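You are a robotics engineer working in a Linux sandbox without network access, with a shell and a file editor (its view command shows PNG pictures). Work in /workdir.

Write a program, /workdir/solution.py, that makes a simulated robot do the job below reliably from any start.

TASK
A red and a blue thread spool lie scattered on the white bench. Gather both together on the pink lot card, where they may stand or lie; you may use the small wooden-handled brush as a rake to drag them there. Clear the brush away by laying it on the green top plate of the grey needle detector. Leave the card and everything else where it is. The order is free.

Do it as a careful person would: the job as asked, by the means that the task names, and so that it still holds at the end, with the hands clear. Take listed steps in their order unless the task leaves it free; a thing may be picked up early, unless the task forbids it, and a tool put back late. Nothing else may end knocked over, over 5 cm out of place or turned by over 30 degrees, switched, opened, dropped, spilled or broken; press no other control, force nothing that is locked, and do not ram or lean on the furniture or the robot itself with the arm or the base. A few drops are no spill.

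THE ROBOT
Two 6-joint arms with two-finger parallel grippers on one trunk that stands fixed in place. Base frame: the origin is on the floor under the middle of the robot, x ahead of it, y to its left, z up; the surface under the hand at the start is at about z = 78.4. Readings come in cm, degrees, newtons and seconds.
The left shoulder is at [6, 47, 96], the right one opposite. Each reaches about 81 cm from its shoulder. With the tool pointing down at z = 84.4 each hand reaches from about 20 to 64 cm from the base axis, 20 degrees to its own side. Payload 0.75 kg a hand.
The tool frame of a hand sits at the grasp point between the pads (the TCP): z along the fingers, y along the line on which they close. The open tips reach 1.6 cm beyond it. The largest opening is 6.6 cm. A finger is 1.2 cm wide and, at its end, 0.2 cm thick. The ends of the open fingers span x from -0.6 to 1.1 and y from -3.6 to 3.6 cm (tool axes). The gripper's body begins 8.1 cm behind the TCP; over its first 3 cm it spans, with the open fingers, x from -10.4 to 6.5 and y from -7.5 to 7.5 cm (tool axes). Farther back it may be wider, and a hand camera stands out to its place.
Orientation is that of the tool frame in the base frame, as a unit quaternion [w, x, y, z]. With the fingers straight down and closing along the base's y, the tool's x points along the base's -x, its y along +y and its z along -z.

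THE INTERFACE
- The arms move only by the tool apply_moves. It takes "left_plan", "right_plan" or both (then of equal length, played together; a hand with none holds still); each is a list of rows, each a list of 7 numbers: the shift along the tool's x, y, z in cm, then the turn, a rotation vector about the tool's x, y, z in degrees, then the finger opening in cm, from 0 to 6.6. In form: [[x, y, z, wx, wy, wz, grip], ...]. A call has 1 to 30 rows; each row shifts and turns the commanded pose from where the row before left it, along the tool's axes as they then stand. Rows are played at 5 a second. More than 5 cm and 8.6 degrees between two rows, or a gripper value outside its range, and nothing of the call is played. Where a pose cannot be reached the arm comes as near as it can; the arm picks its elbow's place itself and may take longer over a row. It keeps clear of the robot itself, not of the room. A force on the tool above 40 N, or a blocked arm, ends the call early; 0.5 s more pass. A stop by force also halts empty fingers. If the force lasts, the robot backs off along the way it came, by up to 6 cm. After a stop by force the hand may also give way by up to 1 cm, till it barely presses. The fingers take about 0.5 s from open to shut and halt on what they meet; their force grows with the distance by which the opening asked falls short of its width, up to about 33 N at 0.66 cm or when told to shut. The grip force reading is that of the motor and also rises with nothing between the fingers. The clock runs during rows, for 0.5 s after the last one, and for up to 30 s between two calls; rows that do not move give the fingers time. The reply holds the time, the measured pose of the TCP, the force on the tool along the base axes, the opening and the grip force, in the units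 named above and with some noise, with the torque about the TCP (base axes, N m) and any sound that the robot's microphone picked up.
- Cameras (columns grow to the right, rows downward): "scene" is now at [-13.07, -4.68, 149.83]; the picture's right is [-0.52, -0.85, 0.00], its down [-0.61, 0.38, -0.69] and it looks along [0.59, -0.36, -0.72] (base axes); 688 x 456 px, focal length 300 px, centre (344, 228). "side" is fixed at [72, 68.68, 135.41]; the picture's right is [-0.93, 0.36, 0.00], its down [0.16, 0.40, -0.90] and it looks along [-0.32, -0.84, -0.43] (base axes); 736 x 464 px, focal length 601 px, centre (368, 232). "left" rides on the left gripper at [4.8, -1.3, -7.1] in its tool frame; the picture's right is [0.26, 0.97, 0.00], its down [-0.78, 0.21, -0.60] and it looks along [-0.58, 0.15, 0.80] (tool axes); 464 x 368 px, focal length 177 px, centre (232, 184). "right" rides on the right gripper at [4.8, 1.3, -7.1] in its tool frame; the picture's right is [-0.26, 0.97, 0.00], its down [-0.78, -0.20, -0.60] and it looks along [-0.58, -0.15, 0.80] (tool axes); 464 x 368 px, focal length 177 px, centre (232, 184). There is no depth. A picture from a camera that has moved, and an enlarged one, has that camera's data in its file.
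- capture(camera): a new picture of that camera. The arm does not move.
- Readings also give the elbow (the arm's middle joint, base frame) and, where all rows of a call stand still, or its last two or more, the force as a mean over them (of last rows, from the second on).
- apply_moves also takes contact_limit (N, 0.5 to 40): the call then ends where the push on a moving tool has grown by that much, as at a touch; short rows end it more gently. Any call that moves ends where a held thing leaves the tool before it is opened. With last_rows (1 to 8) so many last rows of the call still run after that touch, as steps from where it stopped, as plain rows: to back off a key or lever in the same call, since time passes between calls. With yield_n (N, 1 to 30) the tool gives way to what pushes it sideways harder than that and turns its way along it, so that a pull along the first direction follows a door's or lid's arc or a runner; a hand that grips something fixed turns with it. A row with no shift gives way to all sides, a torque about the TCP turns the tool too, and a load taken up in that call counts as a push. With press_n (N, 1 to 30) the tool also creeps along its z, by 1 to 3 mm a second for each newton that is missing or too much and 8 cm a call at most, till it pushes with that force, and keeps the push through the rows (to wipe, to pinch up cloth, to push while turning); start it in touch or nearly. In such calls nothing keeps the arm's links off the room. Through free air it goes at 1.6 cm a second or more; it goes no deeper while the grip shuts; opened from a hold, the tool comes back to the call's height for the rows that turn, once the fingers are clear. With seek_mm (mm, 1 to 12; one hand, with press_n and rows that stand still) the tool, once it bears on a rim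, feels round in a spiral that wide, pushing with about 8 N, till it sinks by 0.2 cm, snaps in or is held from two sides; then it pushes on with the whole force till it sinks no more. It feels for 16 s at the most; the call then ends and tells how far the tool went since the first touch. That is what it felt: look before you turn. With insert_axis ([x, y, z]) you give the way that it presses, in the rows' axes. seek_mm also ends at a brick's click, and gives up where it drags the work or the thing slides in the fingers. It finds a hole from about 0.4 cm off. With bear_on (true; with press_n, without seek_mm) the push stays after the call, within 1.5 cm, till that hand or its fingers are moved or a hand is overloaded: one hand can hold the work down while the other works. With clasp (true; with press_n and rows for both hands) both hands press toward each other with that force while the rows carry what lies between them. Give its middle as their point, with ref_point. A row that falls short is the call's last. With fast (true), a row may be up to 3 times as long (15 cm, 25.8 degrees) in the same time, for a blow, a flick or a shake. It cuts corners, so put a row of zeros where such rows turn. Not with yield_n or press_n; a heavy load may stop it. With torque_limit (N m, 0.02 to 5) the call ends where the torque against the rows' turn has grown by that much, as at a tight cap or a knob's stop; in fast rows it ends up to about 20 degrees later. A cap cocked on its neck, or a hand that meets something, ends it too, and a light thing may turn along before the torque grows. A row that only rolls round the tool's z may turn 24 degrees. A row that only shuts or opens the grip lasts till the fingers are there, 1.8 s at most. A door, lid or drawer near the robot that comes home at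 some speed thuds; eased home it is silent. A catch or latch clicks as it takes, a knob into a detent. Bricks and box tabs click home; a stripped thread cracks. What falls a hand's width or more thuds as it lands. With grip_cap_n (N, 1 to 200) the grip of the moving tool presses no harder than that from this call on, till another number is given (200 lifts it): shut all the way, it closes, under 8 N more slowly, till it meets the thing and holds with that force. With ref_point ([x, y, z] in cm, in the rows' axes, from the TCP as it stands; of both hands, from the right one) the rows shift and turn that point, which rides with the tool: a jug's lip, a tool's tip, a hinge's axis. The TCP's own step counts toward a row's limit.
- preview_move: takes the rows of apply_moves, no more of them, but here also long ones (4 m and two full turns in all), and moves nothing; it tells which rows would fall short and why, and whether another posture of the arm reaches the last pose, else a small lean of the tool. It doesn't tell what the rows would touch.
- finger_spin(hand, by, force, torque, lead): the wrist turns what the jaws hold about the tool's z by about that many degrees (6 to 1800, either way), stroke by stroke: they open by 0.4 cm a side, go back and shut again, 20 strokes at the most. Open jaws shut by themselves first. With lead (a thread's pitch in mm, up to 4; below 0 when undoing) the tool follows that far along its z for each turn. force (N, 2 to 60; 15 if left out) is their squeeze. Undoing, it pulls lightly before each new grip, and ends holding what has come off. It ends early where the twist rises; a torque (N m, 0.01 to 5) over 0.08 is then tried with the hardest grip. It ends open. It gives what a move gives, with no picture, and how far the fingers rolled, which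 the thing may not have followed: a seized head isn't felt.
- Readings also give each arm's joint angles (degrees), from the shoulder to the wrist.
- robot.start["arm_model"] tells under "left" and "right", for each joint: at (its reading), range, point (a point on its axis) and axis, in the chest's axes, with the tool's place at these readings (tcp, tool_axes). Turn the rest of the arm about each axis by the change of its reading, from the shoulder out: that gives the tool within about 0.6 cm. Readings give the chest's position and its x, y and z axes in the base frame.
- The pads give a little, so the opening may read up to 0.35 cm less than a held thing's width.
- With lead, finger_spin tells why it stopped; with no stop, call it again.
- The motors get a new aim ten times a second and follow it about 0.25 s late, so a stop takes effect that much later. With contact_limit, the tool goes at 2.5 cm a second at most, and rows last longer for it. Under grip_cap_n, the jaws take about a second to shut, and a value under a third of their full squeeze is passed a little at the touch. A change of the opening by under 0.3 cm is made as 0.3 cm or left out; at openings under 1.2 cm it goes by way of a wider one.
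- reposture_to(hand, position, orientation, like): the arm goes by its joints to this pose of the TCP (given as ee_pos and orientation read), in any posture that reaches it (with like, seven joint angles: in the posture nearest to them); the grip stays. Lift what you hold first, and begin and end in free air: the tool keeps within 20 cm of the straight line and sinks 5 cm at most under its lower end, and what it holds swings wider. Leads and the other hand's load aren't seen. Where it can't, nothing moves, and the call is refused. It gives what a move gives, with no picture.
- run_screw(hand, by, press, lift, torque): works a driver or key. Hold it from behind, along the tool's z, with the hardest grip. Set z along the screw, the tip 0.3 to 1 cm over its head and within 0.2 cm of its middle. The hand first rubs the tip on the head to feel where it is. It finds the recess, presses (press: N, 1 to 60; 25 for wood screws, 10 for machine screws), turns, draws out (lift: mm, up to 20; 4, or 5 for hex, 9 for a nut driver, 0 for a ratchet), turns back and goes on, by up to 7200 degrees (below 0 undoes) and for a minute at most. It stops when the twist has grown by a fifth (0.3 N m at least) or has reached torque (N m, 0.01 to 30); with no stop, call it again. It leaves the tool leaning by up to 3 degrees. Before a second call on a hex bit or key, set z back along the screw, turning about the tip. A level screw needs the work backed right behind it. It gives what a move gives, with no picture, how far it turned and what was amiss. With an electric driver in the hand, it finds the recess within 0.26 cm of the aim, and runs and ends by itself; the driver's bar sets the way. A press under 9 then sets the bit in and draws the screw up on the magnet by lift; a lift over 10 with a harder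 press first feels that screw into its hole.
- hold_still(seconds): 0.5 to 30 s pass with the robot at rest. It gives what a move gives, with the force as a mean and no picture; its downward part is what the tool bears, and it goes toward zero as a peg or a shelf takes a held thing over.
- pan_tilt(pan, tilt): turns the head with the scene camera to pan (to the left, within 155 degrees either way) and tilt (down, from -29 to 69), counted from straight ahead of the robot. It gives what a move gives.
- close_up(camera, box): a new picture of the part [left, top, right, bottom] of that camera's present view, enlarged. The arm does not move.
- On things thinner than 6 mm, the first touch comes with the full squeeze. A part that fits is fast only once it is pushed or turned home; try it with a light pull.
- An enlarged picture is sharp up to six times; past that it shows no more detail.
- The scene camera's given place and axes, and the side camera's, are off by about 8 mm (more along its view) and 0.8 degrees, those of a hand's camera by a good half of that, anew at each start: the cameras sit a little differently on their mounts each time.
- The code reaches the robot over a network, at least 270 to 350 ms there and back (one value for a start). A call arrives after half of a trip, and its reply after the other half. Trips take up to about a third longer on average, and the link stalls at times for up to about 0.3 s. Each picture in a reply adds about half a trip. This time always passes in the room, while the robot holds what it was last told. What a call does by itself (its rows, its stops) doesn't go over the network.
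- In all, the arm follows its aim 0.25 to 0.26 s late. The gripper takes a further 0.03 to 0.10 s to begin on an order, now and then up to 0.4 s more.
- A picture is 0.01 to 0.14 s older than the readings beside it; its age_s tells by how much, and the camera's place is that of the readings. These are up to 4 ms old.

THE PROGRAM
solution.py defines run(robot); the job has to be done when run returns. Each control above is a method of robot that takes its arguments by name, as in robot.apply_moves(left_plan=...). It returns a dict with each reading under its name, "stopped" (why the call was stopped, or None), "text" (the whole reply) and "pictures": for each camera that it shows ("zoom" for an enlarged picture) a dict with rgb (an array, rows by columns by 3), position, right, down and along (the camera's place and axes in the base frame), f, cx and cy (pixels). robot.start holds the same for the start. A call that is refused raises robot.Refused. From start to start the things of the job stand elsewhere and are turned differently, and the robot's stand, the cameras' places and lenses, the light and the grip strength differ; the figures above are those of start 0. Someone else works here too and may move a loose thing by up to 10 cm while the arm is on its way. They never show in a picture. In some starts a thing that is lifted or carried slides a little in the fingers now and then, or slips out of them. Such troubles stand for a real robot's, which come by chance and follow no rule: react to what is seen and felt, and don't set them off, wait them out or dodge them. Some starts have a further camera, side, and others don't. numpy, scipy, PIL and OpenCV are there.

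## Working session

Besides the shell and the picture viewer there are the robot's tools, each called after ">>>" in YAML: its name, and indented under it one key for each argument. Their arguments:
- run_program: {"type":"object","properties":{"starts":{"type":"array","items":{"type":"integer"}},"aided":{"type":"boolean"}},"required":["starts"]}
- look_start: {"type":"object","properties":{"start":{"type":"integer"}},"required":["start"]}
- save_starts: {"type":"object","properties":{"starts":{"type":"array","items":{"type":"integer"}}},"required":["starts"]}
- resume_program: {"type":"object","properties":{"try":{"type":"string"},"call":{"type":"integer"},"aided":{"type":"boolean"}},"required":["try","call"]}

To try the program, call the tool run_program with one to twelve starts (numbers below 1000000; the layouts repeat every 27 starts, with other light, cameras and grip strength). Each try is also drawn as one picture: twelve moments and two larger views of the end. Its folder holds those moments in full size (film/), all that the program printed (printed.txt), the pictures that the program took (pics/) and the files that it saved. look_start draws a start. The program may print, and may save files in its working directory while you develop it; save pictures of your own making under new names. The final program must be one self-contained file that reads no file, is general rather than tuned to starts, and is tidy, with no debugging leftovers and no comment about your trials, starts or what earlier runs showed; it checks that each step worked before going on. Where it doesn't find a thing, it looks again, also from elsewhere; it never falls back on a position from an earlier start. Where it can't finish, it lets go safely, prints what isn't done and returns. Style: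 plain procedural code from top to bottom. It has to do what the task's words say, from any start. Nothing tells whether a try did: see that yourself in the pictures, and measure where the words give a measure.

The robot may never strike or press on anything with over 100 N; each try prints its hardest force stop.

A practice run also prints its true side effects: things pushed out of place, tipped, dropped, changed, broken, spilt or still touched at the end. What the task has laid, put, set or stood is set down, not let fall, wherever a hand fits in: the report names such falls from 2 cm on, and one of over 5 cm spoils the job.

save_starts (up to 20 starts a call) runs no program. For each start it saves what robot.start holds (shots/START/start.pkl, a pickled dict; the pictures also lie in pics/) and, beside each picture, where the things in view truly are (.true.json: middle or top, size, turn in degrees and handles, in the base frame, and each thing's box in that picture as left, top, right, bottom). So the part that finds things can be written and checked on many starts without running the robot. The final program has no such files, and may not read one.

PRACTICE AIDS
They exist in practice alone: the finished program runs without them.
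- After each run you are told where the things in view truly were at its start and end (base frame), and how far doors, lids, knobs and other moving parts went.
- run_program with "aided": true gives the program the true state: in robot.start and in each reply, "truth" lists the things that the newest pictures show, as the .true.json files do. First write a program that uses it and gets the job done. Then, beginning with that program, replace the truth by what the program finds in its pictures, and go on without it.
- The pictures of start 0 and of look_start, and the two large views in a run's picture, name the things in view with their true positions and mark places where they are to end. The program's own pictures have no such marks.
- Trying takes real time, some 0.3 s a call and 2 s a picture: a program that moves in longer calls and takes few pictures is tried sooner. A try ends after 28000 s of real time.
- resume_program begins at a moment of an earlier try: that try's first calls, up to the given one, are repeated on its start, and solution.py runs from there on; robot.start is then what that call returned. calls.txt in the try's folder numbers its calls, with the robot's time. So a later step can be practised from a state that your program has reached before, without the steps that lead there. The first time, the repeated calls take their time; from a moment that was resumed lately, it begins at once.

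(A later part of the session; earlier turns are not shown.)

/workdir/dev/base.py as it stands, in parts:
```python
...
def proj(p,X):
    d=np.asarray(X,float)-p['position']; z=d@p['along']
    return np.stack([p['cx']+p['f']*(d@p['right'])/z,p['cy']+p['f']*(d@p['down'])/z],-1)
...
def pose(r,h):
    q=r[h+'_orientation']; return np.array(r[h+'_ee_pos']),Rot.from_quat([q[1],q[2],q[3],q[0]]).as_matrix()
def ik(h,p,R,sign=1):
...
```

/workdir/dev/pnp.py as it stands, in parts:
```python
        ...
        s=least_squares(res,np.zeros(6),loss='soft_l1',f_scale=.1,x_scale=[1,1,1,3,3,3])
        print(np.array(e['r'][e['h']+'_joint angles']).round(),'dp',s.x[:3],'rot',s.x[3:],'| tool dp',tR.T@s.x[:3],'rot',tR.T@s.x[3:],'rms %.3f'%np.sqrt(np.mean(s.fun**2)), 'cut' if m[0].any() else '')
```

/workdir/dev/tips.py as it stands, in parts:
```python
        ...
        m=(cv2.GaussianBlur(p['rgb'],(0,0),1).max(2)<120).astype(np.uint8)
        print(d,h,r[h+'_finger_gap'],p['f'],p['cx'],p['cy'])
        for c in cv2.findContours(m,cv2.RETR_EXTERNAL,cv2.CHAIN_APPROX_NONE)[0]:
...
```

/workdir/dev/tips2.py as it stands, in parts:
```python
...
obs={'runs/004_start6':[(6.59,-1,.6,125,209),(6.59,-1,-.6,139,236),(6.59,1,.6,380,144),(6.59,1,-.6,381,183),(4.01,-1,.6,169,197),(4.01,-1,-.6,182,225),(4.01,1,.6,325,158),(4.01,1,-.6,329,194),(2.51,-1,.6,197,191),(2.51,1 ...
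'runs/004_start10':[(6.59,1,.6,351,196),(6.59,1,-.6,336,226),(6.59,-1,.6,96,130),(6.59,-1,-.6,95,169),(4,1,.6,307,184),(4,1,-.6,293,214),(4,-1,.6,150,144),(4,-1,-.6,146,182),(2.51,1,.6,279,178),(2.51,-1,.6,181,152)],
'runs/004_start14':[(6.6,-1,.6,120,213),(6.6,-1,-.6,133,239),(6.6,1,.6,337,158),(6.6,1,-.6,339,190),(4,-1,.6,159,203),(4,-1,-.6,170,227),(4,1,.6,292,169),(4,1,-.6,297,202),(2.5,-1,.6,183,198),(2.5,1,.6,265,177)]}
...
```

```bash
cd /workdir; cat > dev/col.py <<'E'
import sys,json,glob; sys.path.insert(0,'dev')
from base import *
import collections
np.set_printoptions(suppress=True,precision=2,linewidth=200)
def norm(rgb):
    im=cv2.GaussianBlur(rgb.astype(np.float32),(0,0),.7); low=im.min(2)
    lo,hi=np.percentile(low,[85,97]); w=np.median(im[(low>=lo)&(low<=hi)],0)
    return cv2.cvtColor(im/w,cv2.COLOR_RGB2HSV),w
S=collections.defaultdict(list)
for s in range(40):
    d=pickle.load(open(f'shots/{s}/start.pkl','rb'))
    for cam in('scene','left','right'):
        p=d['pictures'][cam]; hsv,w=norm(p['rgb']); S[cam+' white'].append(w)
        for t in json.load(open(f'shots/{s}/pics/000_{cam}.true.json'))['things']:
            if t['name']=='detector plate':
                u=proj(p,t['top']).astype(int); t['box']=[max(u[0]-25,0),max(u[1]-10,0),u[0]+25,u[1]+10]
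            if 'box' not in t: continue
            l,u,r,b=t['box']; x=hsv[u:b,l:r].reshape(-1,3).copy(); 
            if not len(x): continue
            H,Sa,V=x.T; c='scene' if cam=='scene' else 'hand'
            def add(k,m):
                if m.sum()>12: S[c+' '+k].append(np.median(x[m],0))
            if t['name']=='lot card': add('pink',(H>280)&(Sa>.04)&(V>.7))
            H[H>300]-=360
            if t['name']=='thread spool': add('red',(H<12)&(Sa>.45)); add('blue',(H>190)&(Sa>.45)); add('top',(H>18)&(H<60)&(Sa>.3))
            if t['name']=='suede brush': add('brush',(H>12)&(H<60)&(Sa>.3))
            if 'boot' in t['name']: add('boot',(H>12)&(H<60)&(Sa>.3))
            if 'eraser' in t['name']: add('eraser',(H<60)&(Sa>.5))
            if 'tally' in t['name']: add('key',(H<15)&(Sa>.4))
            if t['name']=='detector plate': add('plate',(H>120)&(H<195)&(Sa>.2)&(V>.2))
        x=hsv.reshape(-1,3); H,Sa,V=x.T; m=(H>185)&(H<215)&(Sa>.45)&(V>.25)
        if m.sum()>500: S[('scene' if cam=='scene' else 'hand')+' floor'].append(np.median(x[m],0))
for k in sorted(S): print(k,len(S[k]),*np.percentile(S[k],[0,10,50,90,100],axis=0).T)
E
python3 dev/col.py
```

```text
hand blue 36 [220.23 220.45 221.75 223.01 224.93] [0.5  0.53 0.59 0.64 0.65] [0.4  0.43 0.46 0.51 0.53]
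hand boot 68 [33.51 35.18 36.84 37.51 39.03] [0.41 0.52 0.57 0.63 0.65] [0.19 0.41 0.46 0.51 0.57]
hand brush 57 [29.7  32.41 33.54 34.58 36.26] [0.36 0.42 0.44 0.48 0.49] [0.3  0.7  0.78 0.83 0.94]
hand eraser 36 [19.82 22.56 23.2  24.17 26.46] [0.59 0.67 0.69 0.71 0.72] [0.65 0.86 0.89 0.94 0.96]
hand floor 77 [203.27 203.87 204.63 206.44 210.13] [0.46 0.47 0.53 0.55 0.58] [0.44 0.51 0.59 0.68 1.26]
hand key 13 [-0.74 -0.44  1.09  2.27  2.65] [0.45 0.49 0.51 0.56 0.64] [0.39 0.49 0.53 0.55 0.57]
hand pink 67 [333.1  343.69 348.57 351.01 352.59] [0.07 0.11 0.15 0.15 0.16] [0.96 1.01 1.04 1.06 1.08]
hand plate 57 [158.64 161.42 164.01 169.52 174.12] [0.22 0.26 0.3  0.32 0.34] [0.43 0.5  0.54 0.57 0.66]
hand red 44 [-0.39  0.97  3.28  7.16  8.49] [0.47 0.56 0.63 0.68 0.7 ] [0.4  0.46 0.51 0.55 0.57]
hand top 91 [25.67 29.48 30.78 32.11 33.05] [0.37 0.42 0.45 0.48 0.51] [0.45 0.64 0.75 0.79 0.81]
left white 40 [134.76 180.07 201.25 228.11 240.9 ] [191.55 196.86 218.47 239.82 254.32] [193.93 202.42 221.22 249.69 254.82]
right white 40 [166.39 182.04 201.78 226.09 254.32] [174.66 190.19 217.92 242.19 254.47] [157.62 189.77 222.09 249.14 254.55]
scene blue 38 [220.42 220.56 221.52 222.83 223.65] [0.56 0.57 0.59 0.62 0.65] [0.37 0.44 0.49 0.54 0.67]
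scene boot 43 [35.65 36.16 36.85 37.88 42.03] [0.43 0.52 0.57 0.6  0.64] [0.41 0.45 0.49 0.54 0.58]
scene brush 40 [33.63 34.11 35.02 35.76 39.72] [0.31 0.4  0.44 0.45 0.46] [0.71 0.78 0.82 0.88 0.99]
scene eraser 27 [22.78 23.36 24.17 25.24 26.03] [0.6  0.63 0.67 0.69 0.72] [0.84 0.89 0.93 0.97 1.02]
scene floor 40 [202.22 203.18 203.99 204.63 207.18] [0.49 0.5  0.54 0.58 0.6 ] [0.49 0.51 0.59 0.7  0.87]
scene pink 39 [337.   341.52 346.12 350.41 354.43] [0.06 0.07 0.1  0.14 0.14] [0.88 1.02 1.06 1.1  1.19]
scene plate 40 [162.5  163.04 165.59 167.79 181.79] [0.28 0.31 0.32 0.34 0.38] [0.52 0.54 0.58 0.62 0.65]
scene red 40 [-4.22  0.37  3.15  4.74  5.39] [0.54 0.59 0.65 0.69 0.73] [0.39 0.43 0.51 0.58 0.63]
scene top 76 [29.52 30.29 31.59 32.37 33.68] [0.34 0.38 0.42 0.45 0.48] [0.64 0.72 0.77 0.81 0.88]
scene white 40 [184.69 195.3  212.98 237.22 253.95] [192.19 200.06 224.89 243.22 254.04] [193.63 200.4  230.07 247.24 254.17]
```

```bash
cd /workdir; cat > dev/shape.py <<'E'
import sys,json; sys.path.insert(0,'dev')
from base import *
from scipy.optimize import least_squares
np.set_printoptions(suppress=True,precision=2,linewidth=200)
def load(f):
    p={k:np.array(v) for k,v in json.load(open(f+'.json')).items()}; p['rgb']=cv2.imread(f+'.png')[...,::-1]; return p
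def norm(rgb):
    im=cv2.GaussianBlur(rgb.astype(np.float32),(0,0),.7); low=im.min(2)
    lo,hi=np.percentile(low,[85,97]); w=np.median(im[(low>=lo)&(low<=hi)],0)
    return cv2.cvtColor(im/w,cv2.COLOR_RGB2HSV)
def rays(p,uv):
    d=p['along']+np.outer((uv[:,0]+.5-p['cx'])/p['f'],p['right'])+np.outer((uv[:,1]+.5-p['cy'])/p['f'],p['down']); return d/np.linalg.norm(d,axis=1)[:,None]
def box(q,r):
    q=np.stack(q,-1)+r; return np.linalg.norm(np.maximum(q,0),axis=-1)+np.minimum(q.max(-1),0)-r
def brush(P,s):
    x,y,z=np.moveaxis(P,-1,0); w=np.interp(x,[-8,s[0],s[1],8],[s[2],s[3],s[4],s[5]]); r=np.where(x>0,s[6],s[7])
    o=box([abs(x)-8+r,abs(y)-w+r],0)-r
    return box([o,abs(z-1.4+s[8])-s[8]],s[9])
def spool(P,s):
    x,y,z=np.moveaxis(P,-1,0); r=np.hypot(x,y)
    return np.minimum(box([r-s[0],abs(z)-2],0),box([r-1.4,abs(abs(z)-s[1])-s[2]],s[3]))
def fit(items,sdf,s0,out):
    E=[]
    for f,C,yaw in items:
        p=load(f); H,S,V=np.moveaxis(norm(p['rgb']),-1,0)
        m=((S>.25)&(V>.25)&((H<45)|(H>212))).astype(np.uint8); m=cv2.morphologyEx(m,cv2.MORPH_OPEN,cv2.getStructuringElement(2,(13,13)))
        k,lab,st,ce=cv2.connectedComponentsWithStats(m); i=1+np.linalg.norm(ce[1:]-proj(p,C),axis=1).argmin()
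        c=max(cv2.findContours((lab==i).astype(np.uint8),0,1)[0],key=len)[:,0]
        bg=cv2.dilate(((S<.15)&(V>.6)).astype(np.uint8),np.ones((5,5))); c=c[bg[c[:,1],c[:,0]]>0][::3]
        E.append((p,c,rays(p,c.astype(float)),np.array(C),yaw,np.array(C)+0, ce[i]))
    n=len(s0)
    def res(x):
        o=[]
        for j,(p,c,D,C,yaw,_,ce) in enumerate(E):
            v=x[n+6*j:n+6*j+6]; R=Rot.from_rotvec(v[3:],degrees=True).as_matrix()@Rot.from_euler('z',yaw,degrees=True).as_matrix()
            d=np.linalg.norm(C-p['position']); C2=p['position']+d*rays(p,ce[None])[0]+v[:3]
            t=d+np.linspace(-9,9,300); P=(p['position']-C2+D[:,None]*t[:,None])@R
            o+=[sdf(P,x[:n]).min(1),v*[.01,.01,.01,.1,.1,.05]]
        return np.concatenate(o)
    s=least_squares(res,np.r_[s0,np.zeros(6*len(E))],loss='cauchy',f_scale=.3); s=least_squares(res,s.x,loss='cauchy',f_scale=.04)
    print(s.x[:n],s.x[n:].reshape(-1,6),np.median(abs(s.fun)))
d='runs/003_start0/pics/'
fit([(d+'002_zoom',[30.3,-40.7,79.8],19),(d+'003_zoom',[30.3,-40.7,79.8],19)],brush,[-2.5,-1,.95,.9,1.6,1.6,1.2,.6,.6,.3],'b')
fit([(d+'001_zoom',[42.3,7.4,80.55],0),(d+'001_zoom',[29.5,3.2,80.55],0),(d+'004_zoom',[29.5,3.2,80.55],0)],spool,[1.2,1.95,.2,.05],'b')
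E
python3 dev/shape.py; grep -m1 -o "stopped in row.*" runs/005_start6/printed.txt
```

```text
[-1.92  0.23  0.83  0.69  1.47  1.54  2.1   0.81  0.51 -0.68] [[-0.64  0.17 -0.38 -0.05  0.01 -0.03]
 [-0.38  0.37 -0.53  0.15 -0.43  0.17]] 0.009967505455133807
[  1.23   1.96   0.01 -58.86] [[ 2.23  0.43  0.03 -0.02 -0.    0.  ]
 [ 0.   -0.02 -0.01 -0.1  -0.05  0.  ]
 [ 0.02  0.02  0.13 -0.1   0.26  0.  ]] 0.00579397979801044
stopped in row 16 (right hand): the force on the tool changed by as much as was asked; the commanded pose now lies on the row's line, as far along as 
```

```bash
cd /workdir; sed -i 's/s=least_squares(res,np.r_\[s0,np.zeros(6\*len(E))\],loss=.cauchy.,f_scale=.3); s=least_squares(res,s.x,/s=least_squares(lambda y:res(np.r_[s0,y]),np.zeros(6*len(E)),loss="cauchy",f_scale=.3); s=least_squares(lambda x:np.r_[res(x),(x[:n]-s0)*.1],np.r_[s0,s.x],/' dev/shape.py; cat >> dev/shape.py <<'E'
p=load(d+'002_zoom'); a=np.radians(19); u,v=np.meshgrid(np.arange(-11,11,.02),np.arange(-4,4,.02))
X=np.stack([30.3+u*np.cos(a)-v*np.sin(a),-40.7+u*np.sin(a)+v*np.cos(a),80.9+0*u],-1); m=proj(p,X).astype(np.float32)
im=cv2.remap(np.ascontiguousarray(p['rgb'][...,::-1]),m[...,0],m[...,1],cv2.INTER_CUBIC); im[::50]=(255,0,0); im[:,::50]=(255,0,0); cv2.imwrite('/tmp/m1.png',im)
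E
python3 dev/shape.py
```

```text
[-1.39  0.64  0.85  0.69  1.48  1.5   1.22  1.21  0.49 -0.38] [[-0.71 -0.16 -0.78 -0.14  0.23 -0.32]
 [-0.44  1.26 -0.01  0.19 -0.47  0.26]] 0.00952412217957932
[ 1.23  1.93  0.01 -0.04] [[ 2.27  0.44 -0.02 -0.01 -0.   -0.  ]
 [-0.09 -0.03  0.08  0.34 -0.63  0.  ]
 [ 0.03  0.02  0.16 -0.04  0.25  0.  ]] 0.00598951975448947
```

View /tmp/m1.png

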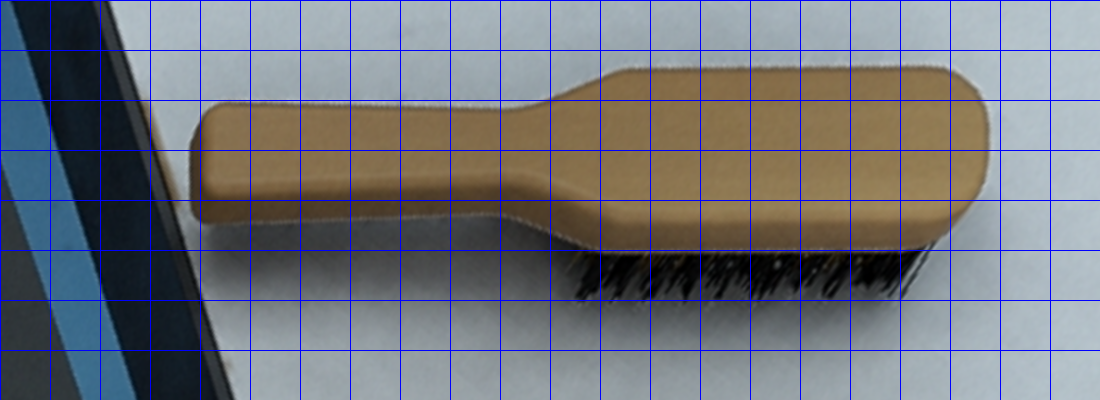

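```bash
cd /workdir; cat > dev/tips3.py <<'E'
exec(open('dev/tips2.py').read().split('for d,o in')[0])
# extra points on long edges: (gap, side, edge, u, v)
ex={'runs/004_start6':[(6.59,-1,0,0,278),(6.59,-1,1,116,367),(6.59,1,1,463,319),(6.59,1,0,463,148),(4.01,-1,0,0,302),(4.01,-1,1,168,367),(4.01,1,1,391,328),(4.01,1,0,463,175),(2.51,-1,0,0,321),(2.51,-1,1,200,367),(2.51,1,0,463,197)],
'runs/004_start10':[(6.59,1,1,360,343),(6.59,1,0,463,250),(6.59,-1,0,0,130),(6.59,-1,1,24,288),(4,1,1,311,350),(4,1,0,463,268),(4,-1,0,0,155),(4,-1,1,99,288),(2.51,1,0,463,282),(2.51,-1,0,0,175)],
'runs/004_start14':[(6.6,-1,0,4,280),(6.6,-1,1,117,331),(6.6,1,1,428,367),(6.6,1,0,463,174),(4,-1,0,24,289),(4,-1,1,155,367),(4,1,1,362,367),(4,1,0,463,207)]}
D=[]
for d,o in obs.items():
    log,tips=pickle.load(open(d+'/log.pkl','rb')); h=log[0]['h']; r,p=tips[0]; tp,tR=pose(r,h)
    D.append((np.array(o),ex[d],tR.T@(p['position']-tp),np.array([p['right'],p['down'],p['along']])@tR,p))
def res(x):
    w,x1,y1,x2,dg=x[:5]; out=[]
    for i,(o,e,cam,A,p) in enumerate(D):
        v=x[5+6*i:11+6*i]; A=Rot.from_rotvec(v[3:],degrees=True).as_matrix()@A
        def P(X):
            c=(np.atleast_2d(X)-cam-v[:3])@A.T; return c[:,:2]/c[:,2:]*p['f']+[p['cx'],p['cy']]-.5
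        out+=list((P(np.c_[o[:,2]/.6*w,(o[:,0]/2+dg)*o[:,1],np.full(len(o),1.6)])-o[:,3:]).ravel())+list(v[3:]*2)
        for g,s,k,u,vv in e:
            g=g/2+dg
            a,b=P([[w,s*(g+.15),1.6],[x1,s*(g+y1),-.4]] if k==0 else [[-w,s*g,1.6],[x2,s*g,-.4]])
            n=np.array([-(b-a)[1],(b-a)[0]]); out.append((np.array([u,vv])-a)@n/np.linalg.norm(n))
    return np.array(out)
s=least_squares(res,np.r_[.46,1,.9,-.6,0,np.zeros(18)]); print(s.x[:5],s.x[5:].reshape(3,6),np.std(s.fun))
E
python3 dev/tips3.py
```

```text
[ 0.52  1.04  0.74 -0.78  0.14] [[-0.2  -0.7   0.2  -0.26 -0.1  -0.42]
 [-0.53  0.23 -0.21 -0.1   0.76  0.33]
 [ 0.54 -0.31 -1.05 -0.54 -2.08 -0.83]] 1.5543093881177268
```

```bash
cd /workdir; cat > solution.py <<'E'
"""Gather two thread spools on the lot card and lay the brush on the needle detector.

The program goes in rounds. In each, it parks the arms, surveys the bench with the head
camera, and moves one thing that is not yet in its place. The hand camera, calibrated on
the fingertips, guides each grasp and each setting down. It ends when a survey shows
everything in place. Lengths are in cm, angles in degrees.
"""
import cv2
import numpy as np
from scipy import ndimage
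from scipy.optimize import least_squares
from scipy.spatial.transform import Rotation

UP = np.array([0.0, 0.0, 1.0])
MAX_ROUNDS = 16

# The robot.
HANDS = ("left", "right")
SIDE = {"left": 1, "right": -1}
SHOULDER = {"left": np.array([6.0, 47.0, 96.0]), "right": np.array([6.0, -47.0, 96.0])}
UPPER_ARM, FOREARM, WRIST_TO_TCP, ELBOW_CRANK = 30.59, 30.0, 19.97, 11.3
DECK_FRONT, DECK_TOP = 19.0, 83.5
OPEN = 6.6
SAG = 1.5
PARKS = ((30.0, 43.0, 118.0), (20.0, 24.0, 116.0))

# The things. Each way of resting has a turn of the thing's own axes and a height of its middle.
ROUGH_BENCH_Z = 78.0
JOBS = ("brush", "red spool", "blue spool")
KIND = {"brush": "brush", "red spool": "spool", "blue spool": "spool", "card": "card", "plate": "plate"}
COLOUR = {"brush": "wood", "red spool": "red", "blue spool": "blue", "card": "pink", "plate": "green"}
GOAL = {"brush": "plate", "red spool": "card", "blue spool": "card"}
HALF = {"spool": np.array([1.4, 1.4, 2.15]), "brush": np.array([8.0, 1.6, 1.4]),
        "card": np.array([6.35, 3.8, 0.0]), "plate": np.array([19.0, 9.5, 0.0])}
RESTS = {"spool": {"upright": ((0, 0, 0), 2.15), "lying": ((0, 90, 0), 1.4)},
         "brush": {"upright": ((0, 0, 0), 1.4), "on its back": ((180, 0, 0), 1.4),
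                   "on its left": ((-90, 0, 0), 1.6), "on its right": ((90, 0, 0), 1.6)},
         "card": {"upright": ((0, 0, 0), 0.0)},
         "plate": {"upright": ((0, 0, 0), 0.0)}}
BLOB_AREA = {"spool": (0.4, 14.0), "brush": (5.0, 75.0), "card": (5.0, 130.0), "plate": (40.0, 900.0)}
DETECTOR_HALF, DETECTOR_HEIGHT = np.array([21.0, 12.8]), 8.1

# The map of the bench, in cells of 1 cm, and the headings that plans choose from.
MAP_CORNER, MAP_SHAPE = np.array([0.0, -105.0]), (106, 216, 32)
HEADINGS = np.arange(-180.0, 180.0, 10.0)


# ---------------------------------------------------------------- geometry

def turned(rotation_vector):
    return Rotation.from_rotvec(np.asarray(rotation_vector, float), degrees=True).as_matrix()


def direction(heading):
    angle = np.radians(heading)
    return np.stack([np.cos(angle), np.sin(angle), 0 * angle], -1)


def wrapped(angle):
    return (angle + 180.0) % 360.0 - 180.0


def lattice(*axes):
    return np.stack(np.meshgrid(*axes, indexing="ij"), -1).reshape(-1, len(axes)).astype(float)


def tool_axes(yaw, lean):
    """The tool points down, swung up by lean toward the heading yaw; the fingers close level."""
    ahead, across = direction(yaw), direction(yaw + 90.0)
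    sin, cos = np.sin(np.radians(lean)), np.cos(np.radians(lean))
    return np.stack([-cos * ahead - sin * UP, across, sin * ahead - cos * UP], -1)


def thing_axes(thing):
    return turned(thing["heading"] * UP) @ turned(RESTS[thing["kind"]][thing["rest"]][0])


def rest_height(thing):
    return RESTS[thing["kind"]][thing["rest"]][1]


def body_points(thing):
    """Points on a spool or the brush, from its middle, as it rests at heading 0."""
    if thing["kind"] == "spool":
        points = np.vstack([1.4 * direction(np.arange(0, 360, 45)) + z * UP for z in (-2.15, 0, 2.15)])
    else:
        points = np.vstack([lattice((0.6, 4, 7.8), (-1.5, 1.5), (-1.4, 1.4)),
                            lattice((-8, -4), (-1, 1), (0.2, 1.4))])
    return points @ turned(RESTS[thing["kind"]][thing["rest"]][0]).T


def placed_points(thing):
    return thing["at"] + body_points(thing) @ turned(thing["heading"] * UP).T


def inset(points, sheet, half=None):
    """How far points lie inside the outline of the card or plate, seen from above."""
    half = HALF[sheet["kind"]][:2] if half is None else half
    local = (points - sheet["at"]) @ turned(sheet["heading"] * UP)
    return (half - np.abs(local[..., :2])).min(-1)


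def box_distance(a, b):
    return np.hypot(np.maximum(a, 0), np.maximum(b, 0)) + np.minimum(np.maximum(a, b), 0)


def part_distances(kind, points):
    """Signed distances, in the thing's own axes, to its wood and to its thread or bristles."""
    x, y, z = np.moveaxis(points, -1, 0)
    if kind == "spool":
        radius = np.hypot(x, y)
        return (box_distance(radius - 1.4, np.abs(np.abs(z) - 1.95) - 0.18),
                box_distance(radius - 1.24, np.abs(z) - 1.8))
    half_width = np.interp(x, [-8, -1.3, 0.6], [1.0, 0.85, 1.6])
    corner = np.where(x > 0, 1.3, 0.4)
    outline = box_distance(np.abs(x) - 8 + corner, np.abs(y) - half_width + corner) - corner
    tufts = box_distance(np.abs(x - 4.2) - 3.2, np.abs(y) - 1.3)
    return (box_distance(outline + 0.35, np.abs(z - 0.8) - 0.25) - 0.35,
            box_distance(tufts, np.abs(z + 0.6) - 0.8))


def joint_angles(hand, position, axes):
    """Joint readings for TCP poses (elbow up), and the wrist's place from the shoulder."""
    wrist = position - WRIST_TO_TCP * axes[..., 2] - SHOULDER[hand]
    span = np.clip(np.linalg.norm(wrist, axis=-1), 1.0, UPPER_ARM + FOREARM - 0.01)
    waist = np.degrees(np.arctan2(wrist[..., 1], wrist[..., 0]))
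    slope = np.arctan2(np.hypot(wrist[..., 0], wrist[..., 1]), wrist[..., 2])
    upper = np.degrees(slope - np.arccos((UPPER_ARM**2 + span**2 - FOREARM**2) / (2 * UPPER_ARM * span)))
    fore = np.degrees(slope + np.arccos((FOREARM**2 + span**2 - UPPER_ARM**2) / (2 * FOREARM * span)))
    rest = np.swapaxes(tool_axes(waist, 180.0 - np.asarray(fore)[..., None]), -1, -2) @ axes
    roll = np.degrees(np.arctan2(rest[..., 1, 2], rest[..., 0, 2]))
    bend = np.degrees(np.arccos(np.clip(rest[..., 2, 2], -1, 1)))
    spin = np.degrees(np.arctan2(rest[..., 2, 1], -rest[..., 2, 0]))
    mirror = -SIDE[hand]
    angles = [mirror * waist, upper - ELBOW_CRANK, 0 * waist, fore - upper + ELBOW_CRANK,
              mirror * roll, bend, mirror * spin]
    return np.stack(angles, -1), wrist


# ---------------------------------------------------------------- pictures

def project(picture, points):
    offset = points - picture["position"]
    depth = np.maximum(offset @ picture["along"], 0.1)
    return np.stack([picture["cx"] - 0.5 + picture["f"] * (offset @ picture["right"]) / depth,
                     picture["cy"] - 0.5 + picture["f"] * (offset @ picture["down"]) / depth], -1)


def rays(picture, pixels):
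    u, v = np.moveaxis(np.asarray(pixels, float) + 0.5, -1, 0)
    ray = (picture["f"] * picture["along"] + np.multiply.outer(u - picture["cx"], picture["right"])
           + np.multiply.outer(v - picture["cy"], picture["down"]))
    return ray / np.linalg.norm(ray, axis=-1, keepdims=True)


def on_level(picture, pixels, z):
    ray = rays(picture, pixels)
    return picture["position"] + ray * (z - picture["position"][2]) / np.minimum(ray[..., 2:], -0.01)


def sample(image, pixels, outside=0):
    return ndimage.map_coordinates(image.astype(np.float32), [pixels[..., 1], pixels[..., 0]],
                                   order=1, cval=outside)


def morph(mask, operation, size):
    kernel = cv2.getStructuringElement(cv2.MORPH_ELLIPSE, (size, size))
    return cv2.morphologyEx(mask.astype(np.uint8), operation, kernel) > 0


def pixels_of(mask, most=10**9):
    pixels = np.argwhere(mask)[:, ::-1]
    return pixels[np.linspace(0, len(pixels) - 1, min(len(pixels), most)).astype(int)]


def hull_mask(shape, pixels):
    hull = cv2.convexHull(np.round(pixels).astype(np.int32))
    return cv2.fillConvexPoly(np.zeros(shape, np.uint8), hull, 1) > 0


def with_masks(picture):
    """The picture with a mask for each colour, judged against the bench's white."""
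    rgb = cv2.GaussianBlur(picture["rgb"].astype(np.float32), (0, 0), 0.8)
    least = rgb.min(2)
    low, high = np.percentile(least, [88, 98])
    white = np.median(rgb[(least >= low) & (least <= high)], 0) + 0.01
    hue, saturation, value = np.moveaxis(cv2.cvtColor(rgb / white, cv2.COLOR_RGB2HSV), -1, 0)

    def band(first, last, palest, deepest, darkest):
        return (((hue - first) % 360 <= (last - first) % 360) & (saturation > palest)
                & (saturation < deepest) & (value > darkest))

    masks = {"red": band(340, 12, 0.38, 1.1, 0.15), "blue": band(213, 240, 0.3, 1.1, 0.15),
             "wood": band(12, 46, 0.23, 0.8, 0.25), "pink": band(315, 8, 0.065, 0.3, 0.55),
             "green": band(145, 188, 0.15, 0.6, 0.22), "floor": band(190, 213, 0.35, 1.1, 0.2),
             "pale": (saturation < 0.21) & (value > 0.45), "dark": value < 0.35}
    return dict(picture, masks=masks, value=value)


def hand_pose(world, hand):
    w, x, y, z = world["reading"][hand + "_orientation"]
    return np.array(world["reading"][hand + "_ee_pos"]), Rotation.from_quat([x, y, z, w]).as_matrix()


def take_picture(robot, world, camera, at=None, radius=None):
    """A camera's whole view, or a close-up that holds a ball of this radius round a point."""
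    position, axes = hand_pose(world, camera) if camera in HANDS else (np.zeros(3), np.eye(3))
    if at is None:
        picture = robot.capture(camera=camera)["pictures"][camera]
        mount = {key: axes.T @ picture[key] for key in ("right", "down", "along")}
        world["mount"][camera] = dict(picture, position=axes.T @ (picture["position"] - position), **mount)
    else:
        mount = world["mount"][camera]
        size = np.array(mount["rgb"].shape[1::-1])
        ball = np.vstack([np.eye(3), -np.eye(3), lattice(*[(-0.58, 0.58)] * 3)])
        pixels = project(mount, (at + radius * ball - position) @ axes).clip(0, size)
        half = size / 2 * np.clip((np.ptp(pixels, axis=0) / size).max(), 1 / 6, 0.98)
        middle = np.clip((pixels.min(0) + pixels.max(0)) / 2, half, size - half)
        box = [int(v) for v in (*(middle - half), *(middle + half))]
        picture = robot.close_up(camera=camera, box=box)["pictures"]["zoom"]
    mount_error = world["mount_error"].get(camera, np.zeros(3))
    return with_masks(dict(picture, position=picture["position"] + axes @ mount_error))


def find_mount_error(picture, position, axes, gap):
    """The shift of a hand camera (tool axes) that lays the fingertips' edges on their image."""
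    grey = cv2.GaussianBlur(np.minimum(picture["value"], 0.8), (0, 0), 1.0)
    points, normals = [], []
    for side in (1, -1):
        inner = gap / 2 + 0.1
        edges = np.array([[(1.04, inner + 0.74, -0.4), (0.52, inner + 0.15, 1.6)],
                          [(0.52, inner, 1.6), (-0.52, inner, 1.6)],
                          [(-0.52, inner, 1.6), (-0.78, inner, -0.4)]]) * (1, side, 1)
        for ends in position + edges @ axes.T:
            du, dv = np.diff(project(picture, ends), axis=0)[0]
            points += list(np.linspace(ends[0], ends[1], 10)[1:-1])
            normals += [side * np.array([-dv, du]) / np.hypot(du, dv)] * 8
    points, normals = np.array(points), 1.5 * np.array(normals)
    error = np.zeros(3)
    for reach, count in ((1.8, 25), (0.2, 11)):
        trials = error + lattice(*[np.linspace(-reach, reach, count)] * 3)
        pixels = project(picture, points - (trials @ axes.T)[:, None])
        contrast = sample(grey, pixels + normals) - sample(grey, pixels - normals)
        best = contrast.sum(1).argmax()
        error = trials[best]
    return error if contrast[best].reshape(6, 8).mean(1).min() > 0.08 else None


# ---------------------------------------------------------------- finding things

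def support_z(world, point):
    plate = world["things"].get("plate")
    on_detector = plate is not None and inset(point, plate, DETECTOR_HALF) > 0
    return world["bench_z"] + DETECTOR_HEIGHT * on_detector


def blobs(world, picture, name, z=None):
    """Patches of the thing's colour and size: where each would be, and its mask; likeliest first."""
    kind = KIND[name]
    mask = picture["masks"][COLOUR[name]]
    if kind in ("card", "plate"):
        mask = morph(morph(mask, cv2.MORPH_OPEN, 3), cv2.MORPH_CLOSE, 9)
    count, labels, stats, centres = cv2.connectedComponentsWithStats(mask.astype(np.uint8))
    found = []
    for label in 1 + np.flatnonzero(stats[1:, 4] >= 6):
        if z is None:
            height = RESTS[kind]["upright"][1]
            at = on_level(picture, centres[label], world["bench_z"] + DETECTOR_HEIGHT + height)
            if kind != "plate":
                at = on_level(picture, centres[label], support_z(world, at) + height)
        else:
            at = on_level(picture, centres[label], z)
        offset = at - picture["position"]
        area = stats[label, 4] * abs(offset @ picture["along"])**3 / np.linalg.norm(offset) / picture["f"]**2
        reach = min(np.linalg.norm(at - SHOULDER[hand]) for hand in HANDS)
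        if BLOB_AREA[kind][0] < area < BLOB_AREA[kind][1] and at[0] > 10 and reach < 78 + HALF[kind][0]:
            blob = labels == label
            rim = morph(blob, cv2.MORPH_DILATE, 9) & ~blob
            found.append((area * picture["masks"]["pale"][rim].mean() * picture["value"][blob].mean()**3, at, blob))
    return [(at, blob) for _, at, blob in sorted(found, key=lambda entry: -entry[0])]


def silhouette(picture, name, at, blob):
    """The whole thing round a patch of its colour, and its edge against the background."""
    masks, kind = picture["masks"], KIND[name]
    scale = picture["f"] / abs((at - picture["position"]) @ picture["along"])
    if kind in ("card", "plate"):
        region = hull_mask(blob.shape, pixels_of(blob))
        edge_zone = morph(blob, cv2.MORPH_DILATE, 5)
        behind = morph(masks["pale"] & ~masks[COLOUR[name]] & ~region, cv2.MORPH_OPEN, 3)
    else:
        region = morph(masks["wood"] | masks[COLOUR[name]], cv2.MORPH_CLOSE, 2 * int(0.15 * scale) + 3)
        region = morph(region, cv2.MORPH_OPEN, 2 * int(min(0.2 * scale, 7)) + 1)
        if kind == "spool":
            region &= hull_mask(blob.shape, project(picture, at + lattice(*[(-2.4, 2.4)] * 3)))
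        labels = ndimage.label(region)[0]
        region = np.isin(labels, np.unique(labels[blob & region]))
        edge_zone = True
        behind = morph((masks["pale"] | masks["green"] | masks["floor"]) & ~region, cv2.MORPH_OPEN, 3)
    edge = morph(region, cv2.MORPH_GRADIENT, 3) & edge_zone & morph(behind, cv2.MORPH_DILATE, 5)
    return region, pixels_of(edge, 160)


def ray_misses(kind, eye, ray):
    """By how much rays from the eye (in the thing's own axes) pass outside the thing's outline."""
    if kind in ("card", "plate"):
        steep = np.maximum(-ray[:, 2], 0.02)
        hits = eye + ray * (eye[2] / steep)[:, None]
        return (np.abs(hits[:, :2]) - HALF[kind][:2]).max(1) * steep
    depth, reach = -ray @ eye, np.linalg.norm(HALF[kind])
    for count in (21, 9):
        depths = depth[:, None] + np.linspace(-reach, reach, count)
        wood, other = part_distances(kind, eye + ray[:, None] * depths[..., None])
        distance = np.minimum(wood, other) if kind == "spool" else wood
        depth, reach = depths[np.arange(len(ray)), distance.argmin(1)], 1.6 * reach / count
    return distance.min(1)


def likeness(picture, name, region, at, axes):
    """The share of the thing's face, at this pose, that shows the colour it should."""
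    masks, kind = picture["masks"], KIND[name]
    size = np.array(region.shape[::-1])
    corners = project(picture, at + lattice(*[(-h, h) for h in HALF[kind]]) @ axes.T).clip(0, size - 1)
    pixels = lattice(*np.linspace(corners.min(0), corners.max(0), 45).T).astype(int)
    eye, ray = (picture["position"] - at) @ axes, rays(picture, pixels) @ axes
    inside = ray_misses(kind, eye, ray) < -0.03
    ray, index = ray[inside], (pixels[inside, 1], pixels[inside, 0])
    if kind in ("card", "plate"):
        right, counted = region[index], (region | masks["pale"])[index]
    else:
        depths = (-ray @ eye)[:, None] + np.linalg.norm(HALF[kind]) * np.linspace(-1, 1, 80)
        wood, other = part_distances(kind, eye + ray[:, None] * depths[..., None])
        first = np.arange(len(ray)), (np.minimum(wood, other) < 0.03).argmax(1)
        on_wood = wood[first] < other[first]
        if kind == "spool":
            right = np.where(on_wood, masks["wood"][index], masks[COLOUR[name]][index])
            counted = right | ~masks["dark"][index]
        else:
            right = np.where(on_wood, masks["wood"][index], masks["dark"][index])
            counted = np.ones(len(ray), bool)
    return right.sum() / max(counted.sum(), 30)


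def fit_pose(picture, name, region, edge, guess):
    """Move the thing's model from a guess until its outline lies on the edge; give it a score."""
    kind, start_axes, ray = KIND[name], thing_axes(guess), rays(picture, edge)
    noise = 0.04 + 0.8 * np.linalg.norm(guess["at"] - picture["position"]) / picture["f"]
    leeway = np.array([3.0, 3.0, 1.0, 2.0, 2.0, 20.0]) / 3

    def misses(change):
        axes = turned(change[3:]) @ start_axes
        return ray_misses(kind, (picture["position"] - guess["at"] - change[:3]) @ axes, ray @ axes) / noise

    def residuals(change, softness):
        miss = misses(change) / softness
        return np.concatenate([np.sign(miss) * np.sqrt(np.log1p(miss**2)), change / leeway])

    change = np.full(6, 0.01)
    for softness in (8.0, 1.0):
        change = least_squares(residuals, change, args=(softness,), x_scale=leeway, ftol=1e-4, max_nfev=30).x
    at, axes = guess["at"] + change[:3], turned(change[3:]) @ start_axes
    score = np.sqrt(np.mean(np.abs(misses(change)) < 2)) * likeness(picture, name, region, at, axes)
    return dict(guess, at=at, heading=wrapped(guess["heading"] + change[5]), score=score)


def guesses(picture, name, at, region):
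    """The ways in which the thing may rest so as to fill this region."""
    kind = KIND[name]
    spread = on_level(picture, pixels_of(region, 3000), at[2] + 0.8 * (kind == "brush"))
    middle, (length, width), heading = cv2.minAreaRect(spread[:, :2].astype(np.float32))
    heading += 90 * (width > length)
    for rest, (_, height) in RESTS[kind].items():
        turns = {"spool": (0,) if rest == "upright" else (0, 45, 90, 135), "brush": (0, 180)}.get(kind, (0, 90))
        z = at[2] - RESTS[kind]["upright"][1] + height
        place = on_level(picture, project(picture, np.array([*middle, at[2]])), z)
        for turn in turns:
            yield {"kind": kind, "rest": rest, "at": place, "heading": heading + turn}


def recognise(picture, name, at, blob, expected=None):
    """The thing's pose if this patch of colour is the thing, else None."""
    region, edge = silhouette(picture, name, at, blob)
    if len(edge) < 30:
        return None
    best = {"score": 0.0}
    for guess in ([expected] if expected else []) + list(guesses(picture, name, at, region)):
        best = max(best, fit_pose(picture, name, region, edge, guess), key=lambda fit: fit["score"])
        if best["score"] > 0.85:
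            break
    return best if best["score"] > 0.55 else None


def look_closely(robot, world, camera, name, at, slack, expected=None):
    """Find the thing in a close-up, within about slack of a place."""
    radius = np.linalg.norm(HALF[KIND[name]]) + slack
    picture = take_picture(robot, world, camera, at, radius)
    near = [patch for patch in blobs(world, picture, name, at[2]) if np.linalg.norm(patch[0] - at) < radius]
    for place, blob in near[:3]:
        thing = recognise(picture, name, place, blob, expected)
        if thing:
            return thing
    return None


def search(robot, world, camera, picture, names):
    """Look for these things in a picture, and note each one that a close-up confirms."""
    for name in names:
        for at, _ in blobs(world, picture, name)[:3]:
            thing = look_closely(robot, world, camera, name, at, 3.0)
            if thing:
                base = at[2] - RESTS[thing["kind"]]["upright"][1]
                place = on_level(picture, project(picture, thing["at"]), base + rest_height(thing))
                world["things"][name] = dict(thing, at=place, seen_z=thing["at"][2])
                break


def missing(world):
    return [name for name in ("card",) + JOBS if name not in world["things"]]


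def find_bench(robot, world):
    """Find the detector plate, take the bench's height from it and face the space before it."""
    for pan in (None, 0, 40, -40):
        if pan is not None:
            robot.pan_tilt(pan=pan, tilt=42)
        search(robot, world, "scene", take_picture(robot, world, "scene"), ["plate"])
        if "plate" in world["things"]:
            plate = world["things"]["plate"]
            world["bench_z"] += 0.4 * np.clip(plate["seen_z"] - plate["at"][2], -3, 3)
            robot.pan_tilt(pan=float(np.degrees(np.arctan2(plate["at"][1] + 15, 65))), tilt=48)
            return True
    return False


def survey(robot, world):
    """Find all things anew. For what is not seen, look closer, then from elsewhere."""
    world["things"] = {"plate": world["things"]["plate"]}
    overview = take_picture(robot, world, "scene")
    search(robot, world, "scene", overview, ["plate"] + missing(world))
    map_bench(world, overview)
    spots = lattice((30, 50, 70), np.arange(-72, 90, 26), [world["bench_z"]])
    spots = spots[map_value(world["inland"], spots) > 0]
    spots = spots[np.argsort(np.linalg.norm(spots - world["things"]["plate"]["at"] + (35, 0, 0), axis=1))][:10]
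    for camera in ("scene", "side"):
        if missing(world) and camera in robot.start["pictures"]:
            search(robot, world, camera, take_picture(robot, world, camera), missing(world))
            for spot in spots:
                if missing(world):
                    search(robot, world, camera, take_picture(robot, world, camera, spot, 13.0), missing(world))
    for hand in HANDS:
        if missing(world) and park(robot, world, hand, PARKS[1]):
            for camera in ("scene", hand):
                search(robot, world, camera, take_picture(robot, world, camera), missing(world))
            park(robot, world, hand)
    for name, thing in world["things"].items():  #DBG
        print("  seen", name, thing["rest"], thing["at"].round(1), round(thing["heading"]), "score %.2f z %.1f" % (thing["score"], thing["seen_z"]))  #DBG


# ---------------------------------------------------------------- the map

def map_cells(z):
    cells = lattice(np.arange(MAP_SHAPE[0]) + MAP_CORNER[0], np.arange(MAP_SHAPE[1]) + MAP_CORNER[1], [z])
    return cells.reshape(*MAP_SHAPE[:2], 3)


def map_value(grid, points, z=0.0):
    index = np.moveaxis(points - (*MAP_CORNER, z), -1, 0)[:grid.ndim]
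    return ndimage.map_coordinates(grid, index, order=1, mode="nearest")


def map_bench(world, picture):
    """Note the bench's extent and how high the other things on it may stand.

    A thing over a cell can be no higher than the point at which bare bench shows behind it.
    Only the boots are taken to be tall."""
    masks, shape, plate = picture["masks"], picture["value"].shape, world["things"]["plate"]
    cells = map_cells(world["bench_z"])
    bare = masks["pale"] | masks["pink"]
    labels = ndimage.label(morph(sample(bare & (picture["value"] > 0.7), project(picture, cells)) > 0.5,
                                 cv2.MORPH_OPEN, 3))[0]
    bench = hull_mask(labels.shape, pixels_of(labels == np.bincount(labels[labels > 0], minlength=1).argmax()))
    world["inland"] = ndimage.distance_transform_edt(bench)

    casing = lattice(*[(-h, h) for h in DETECTOR_HALF], (0, -DETECTOR_HEIGHT))
    known = hull_mask(shape, project(picture, plate["at"] + casing @ thing_axes(plate).T))
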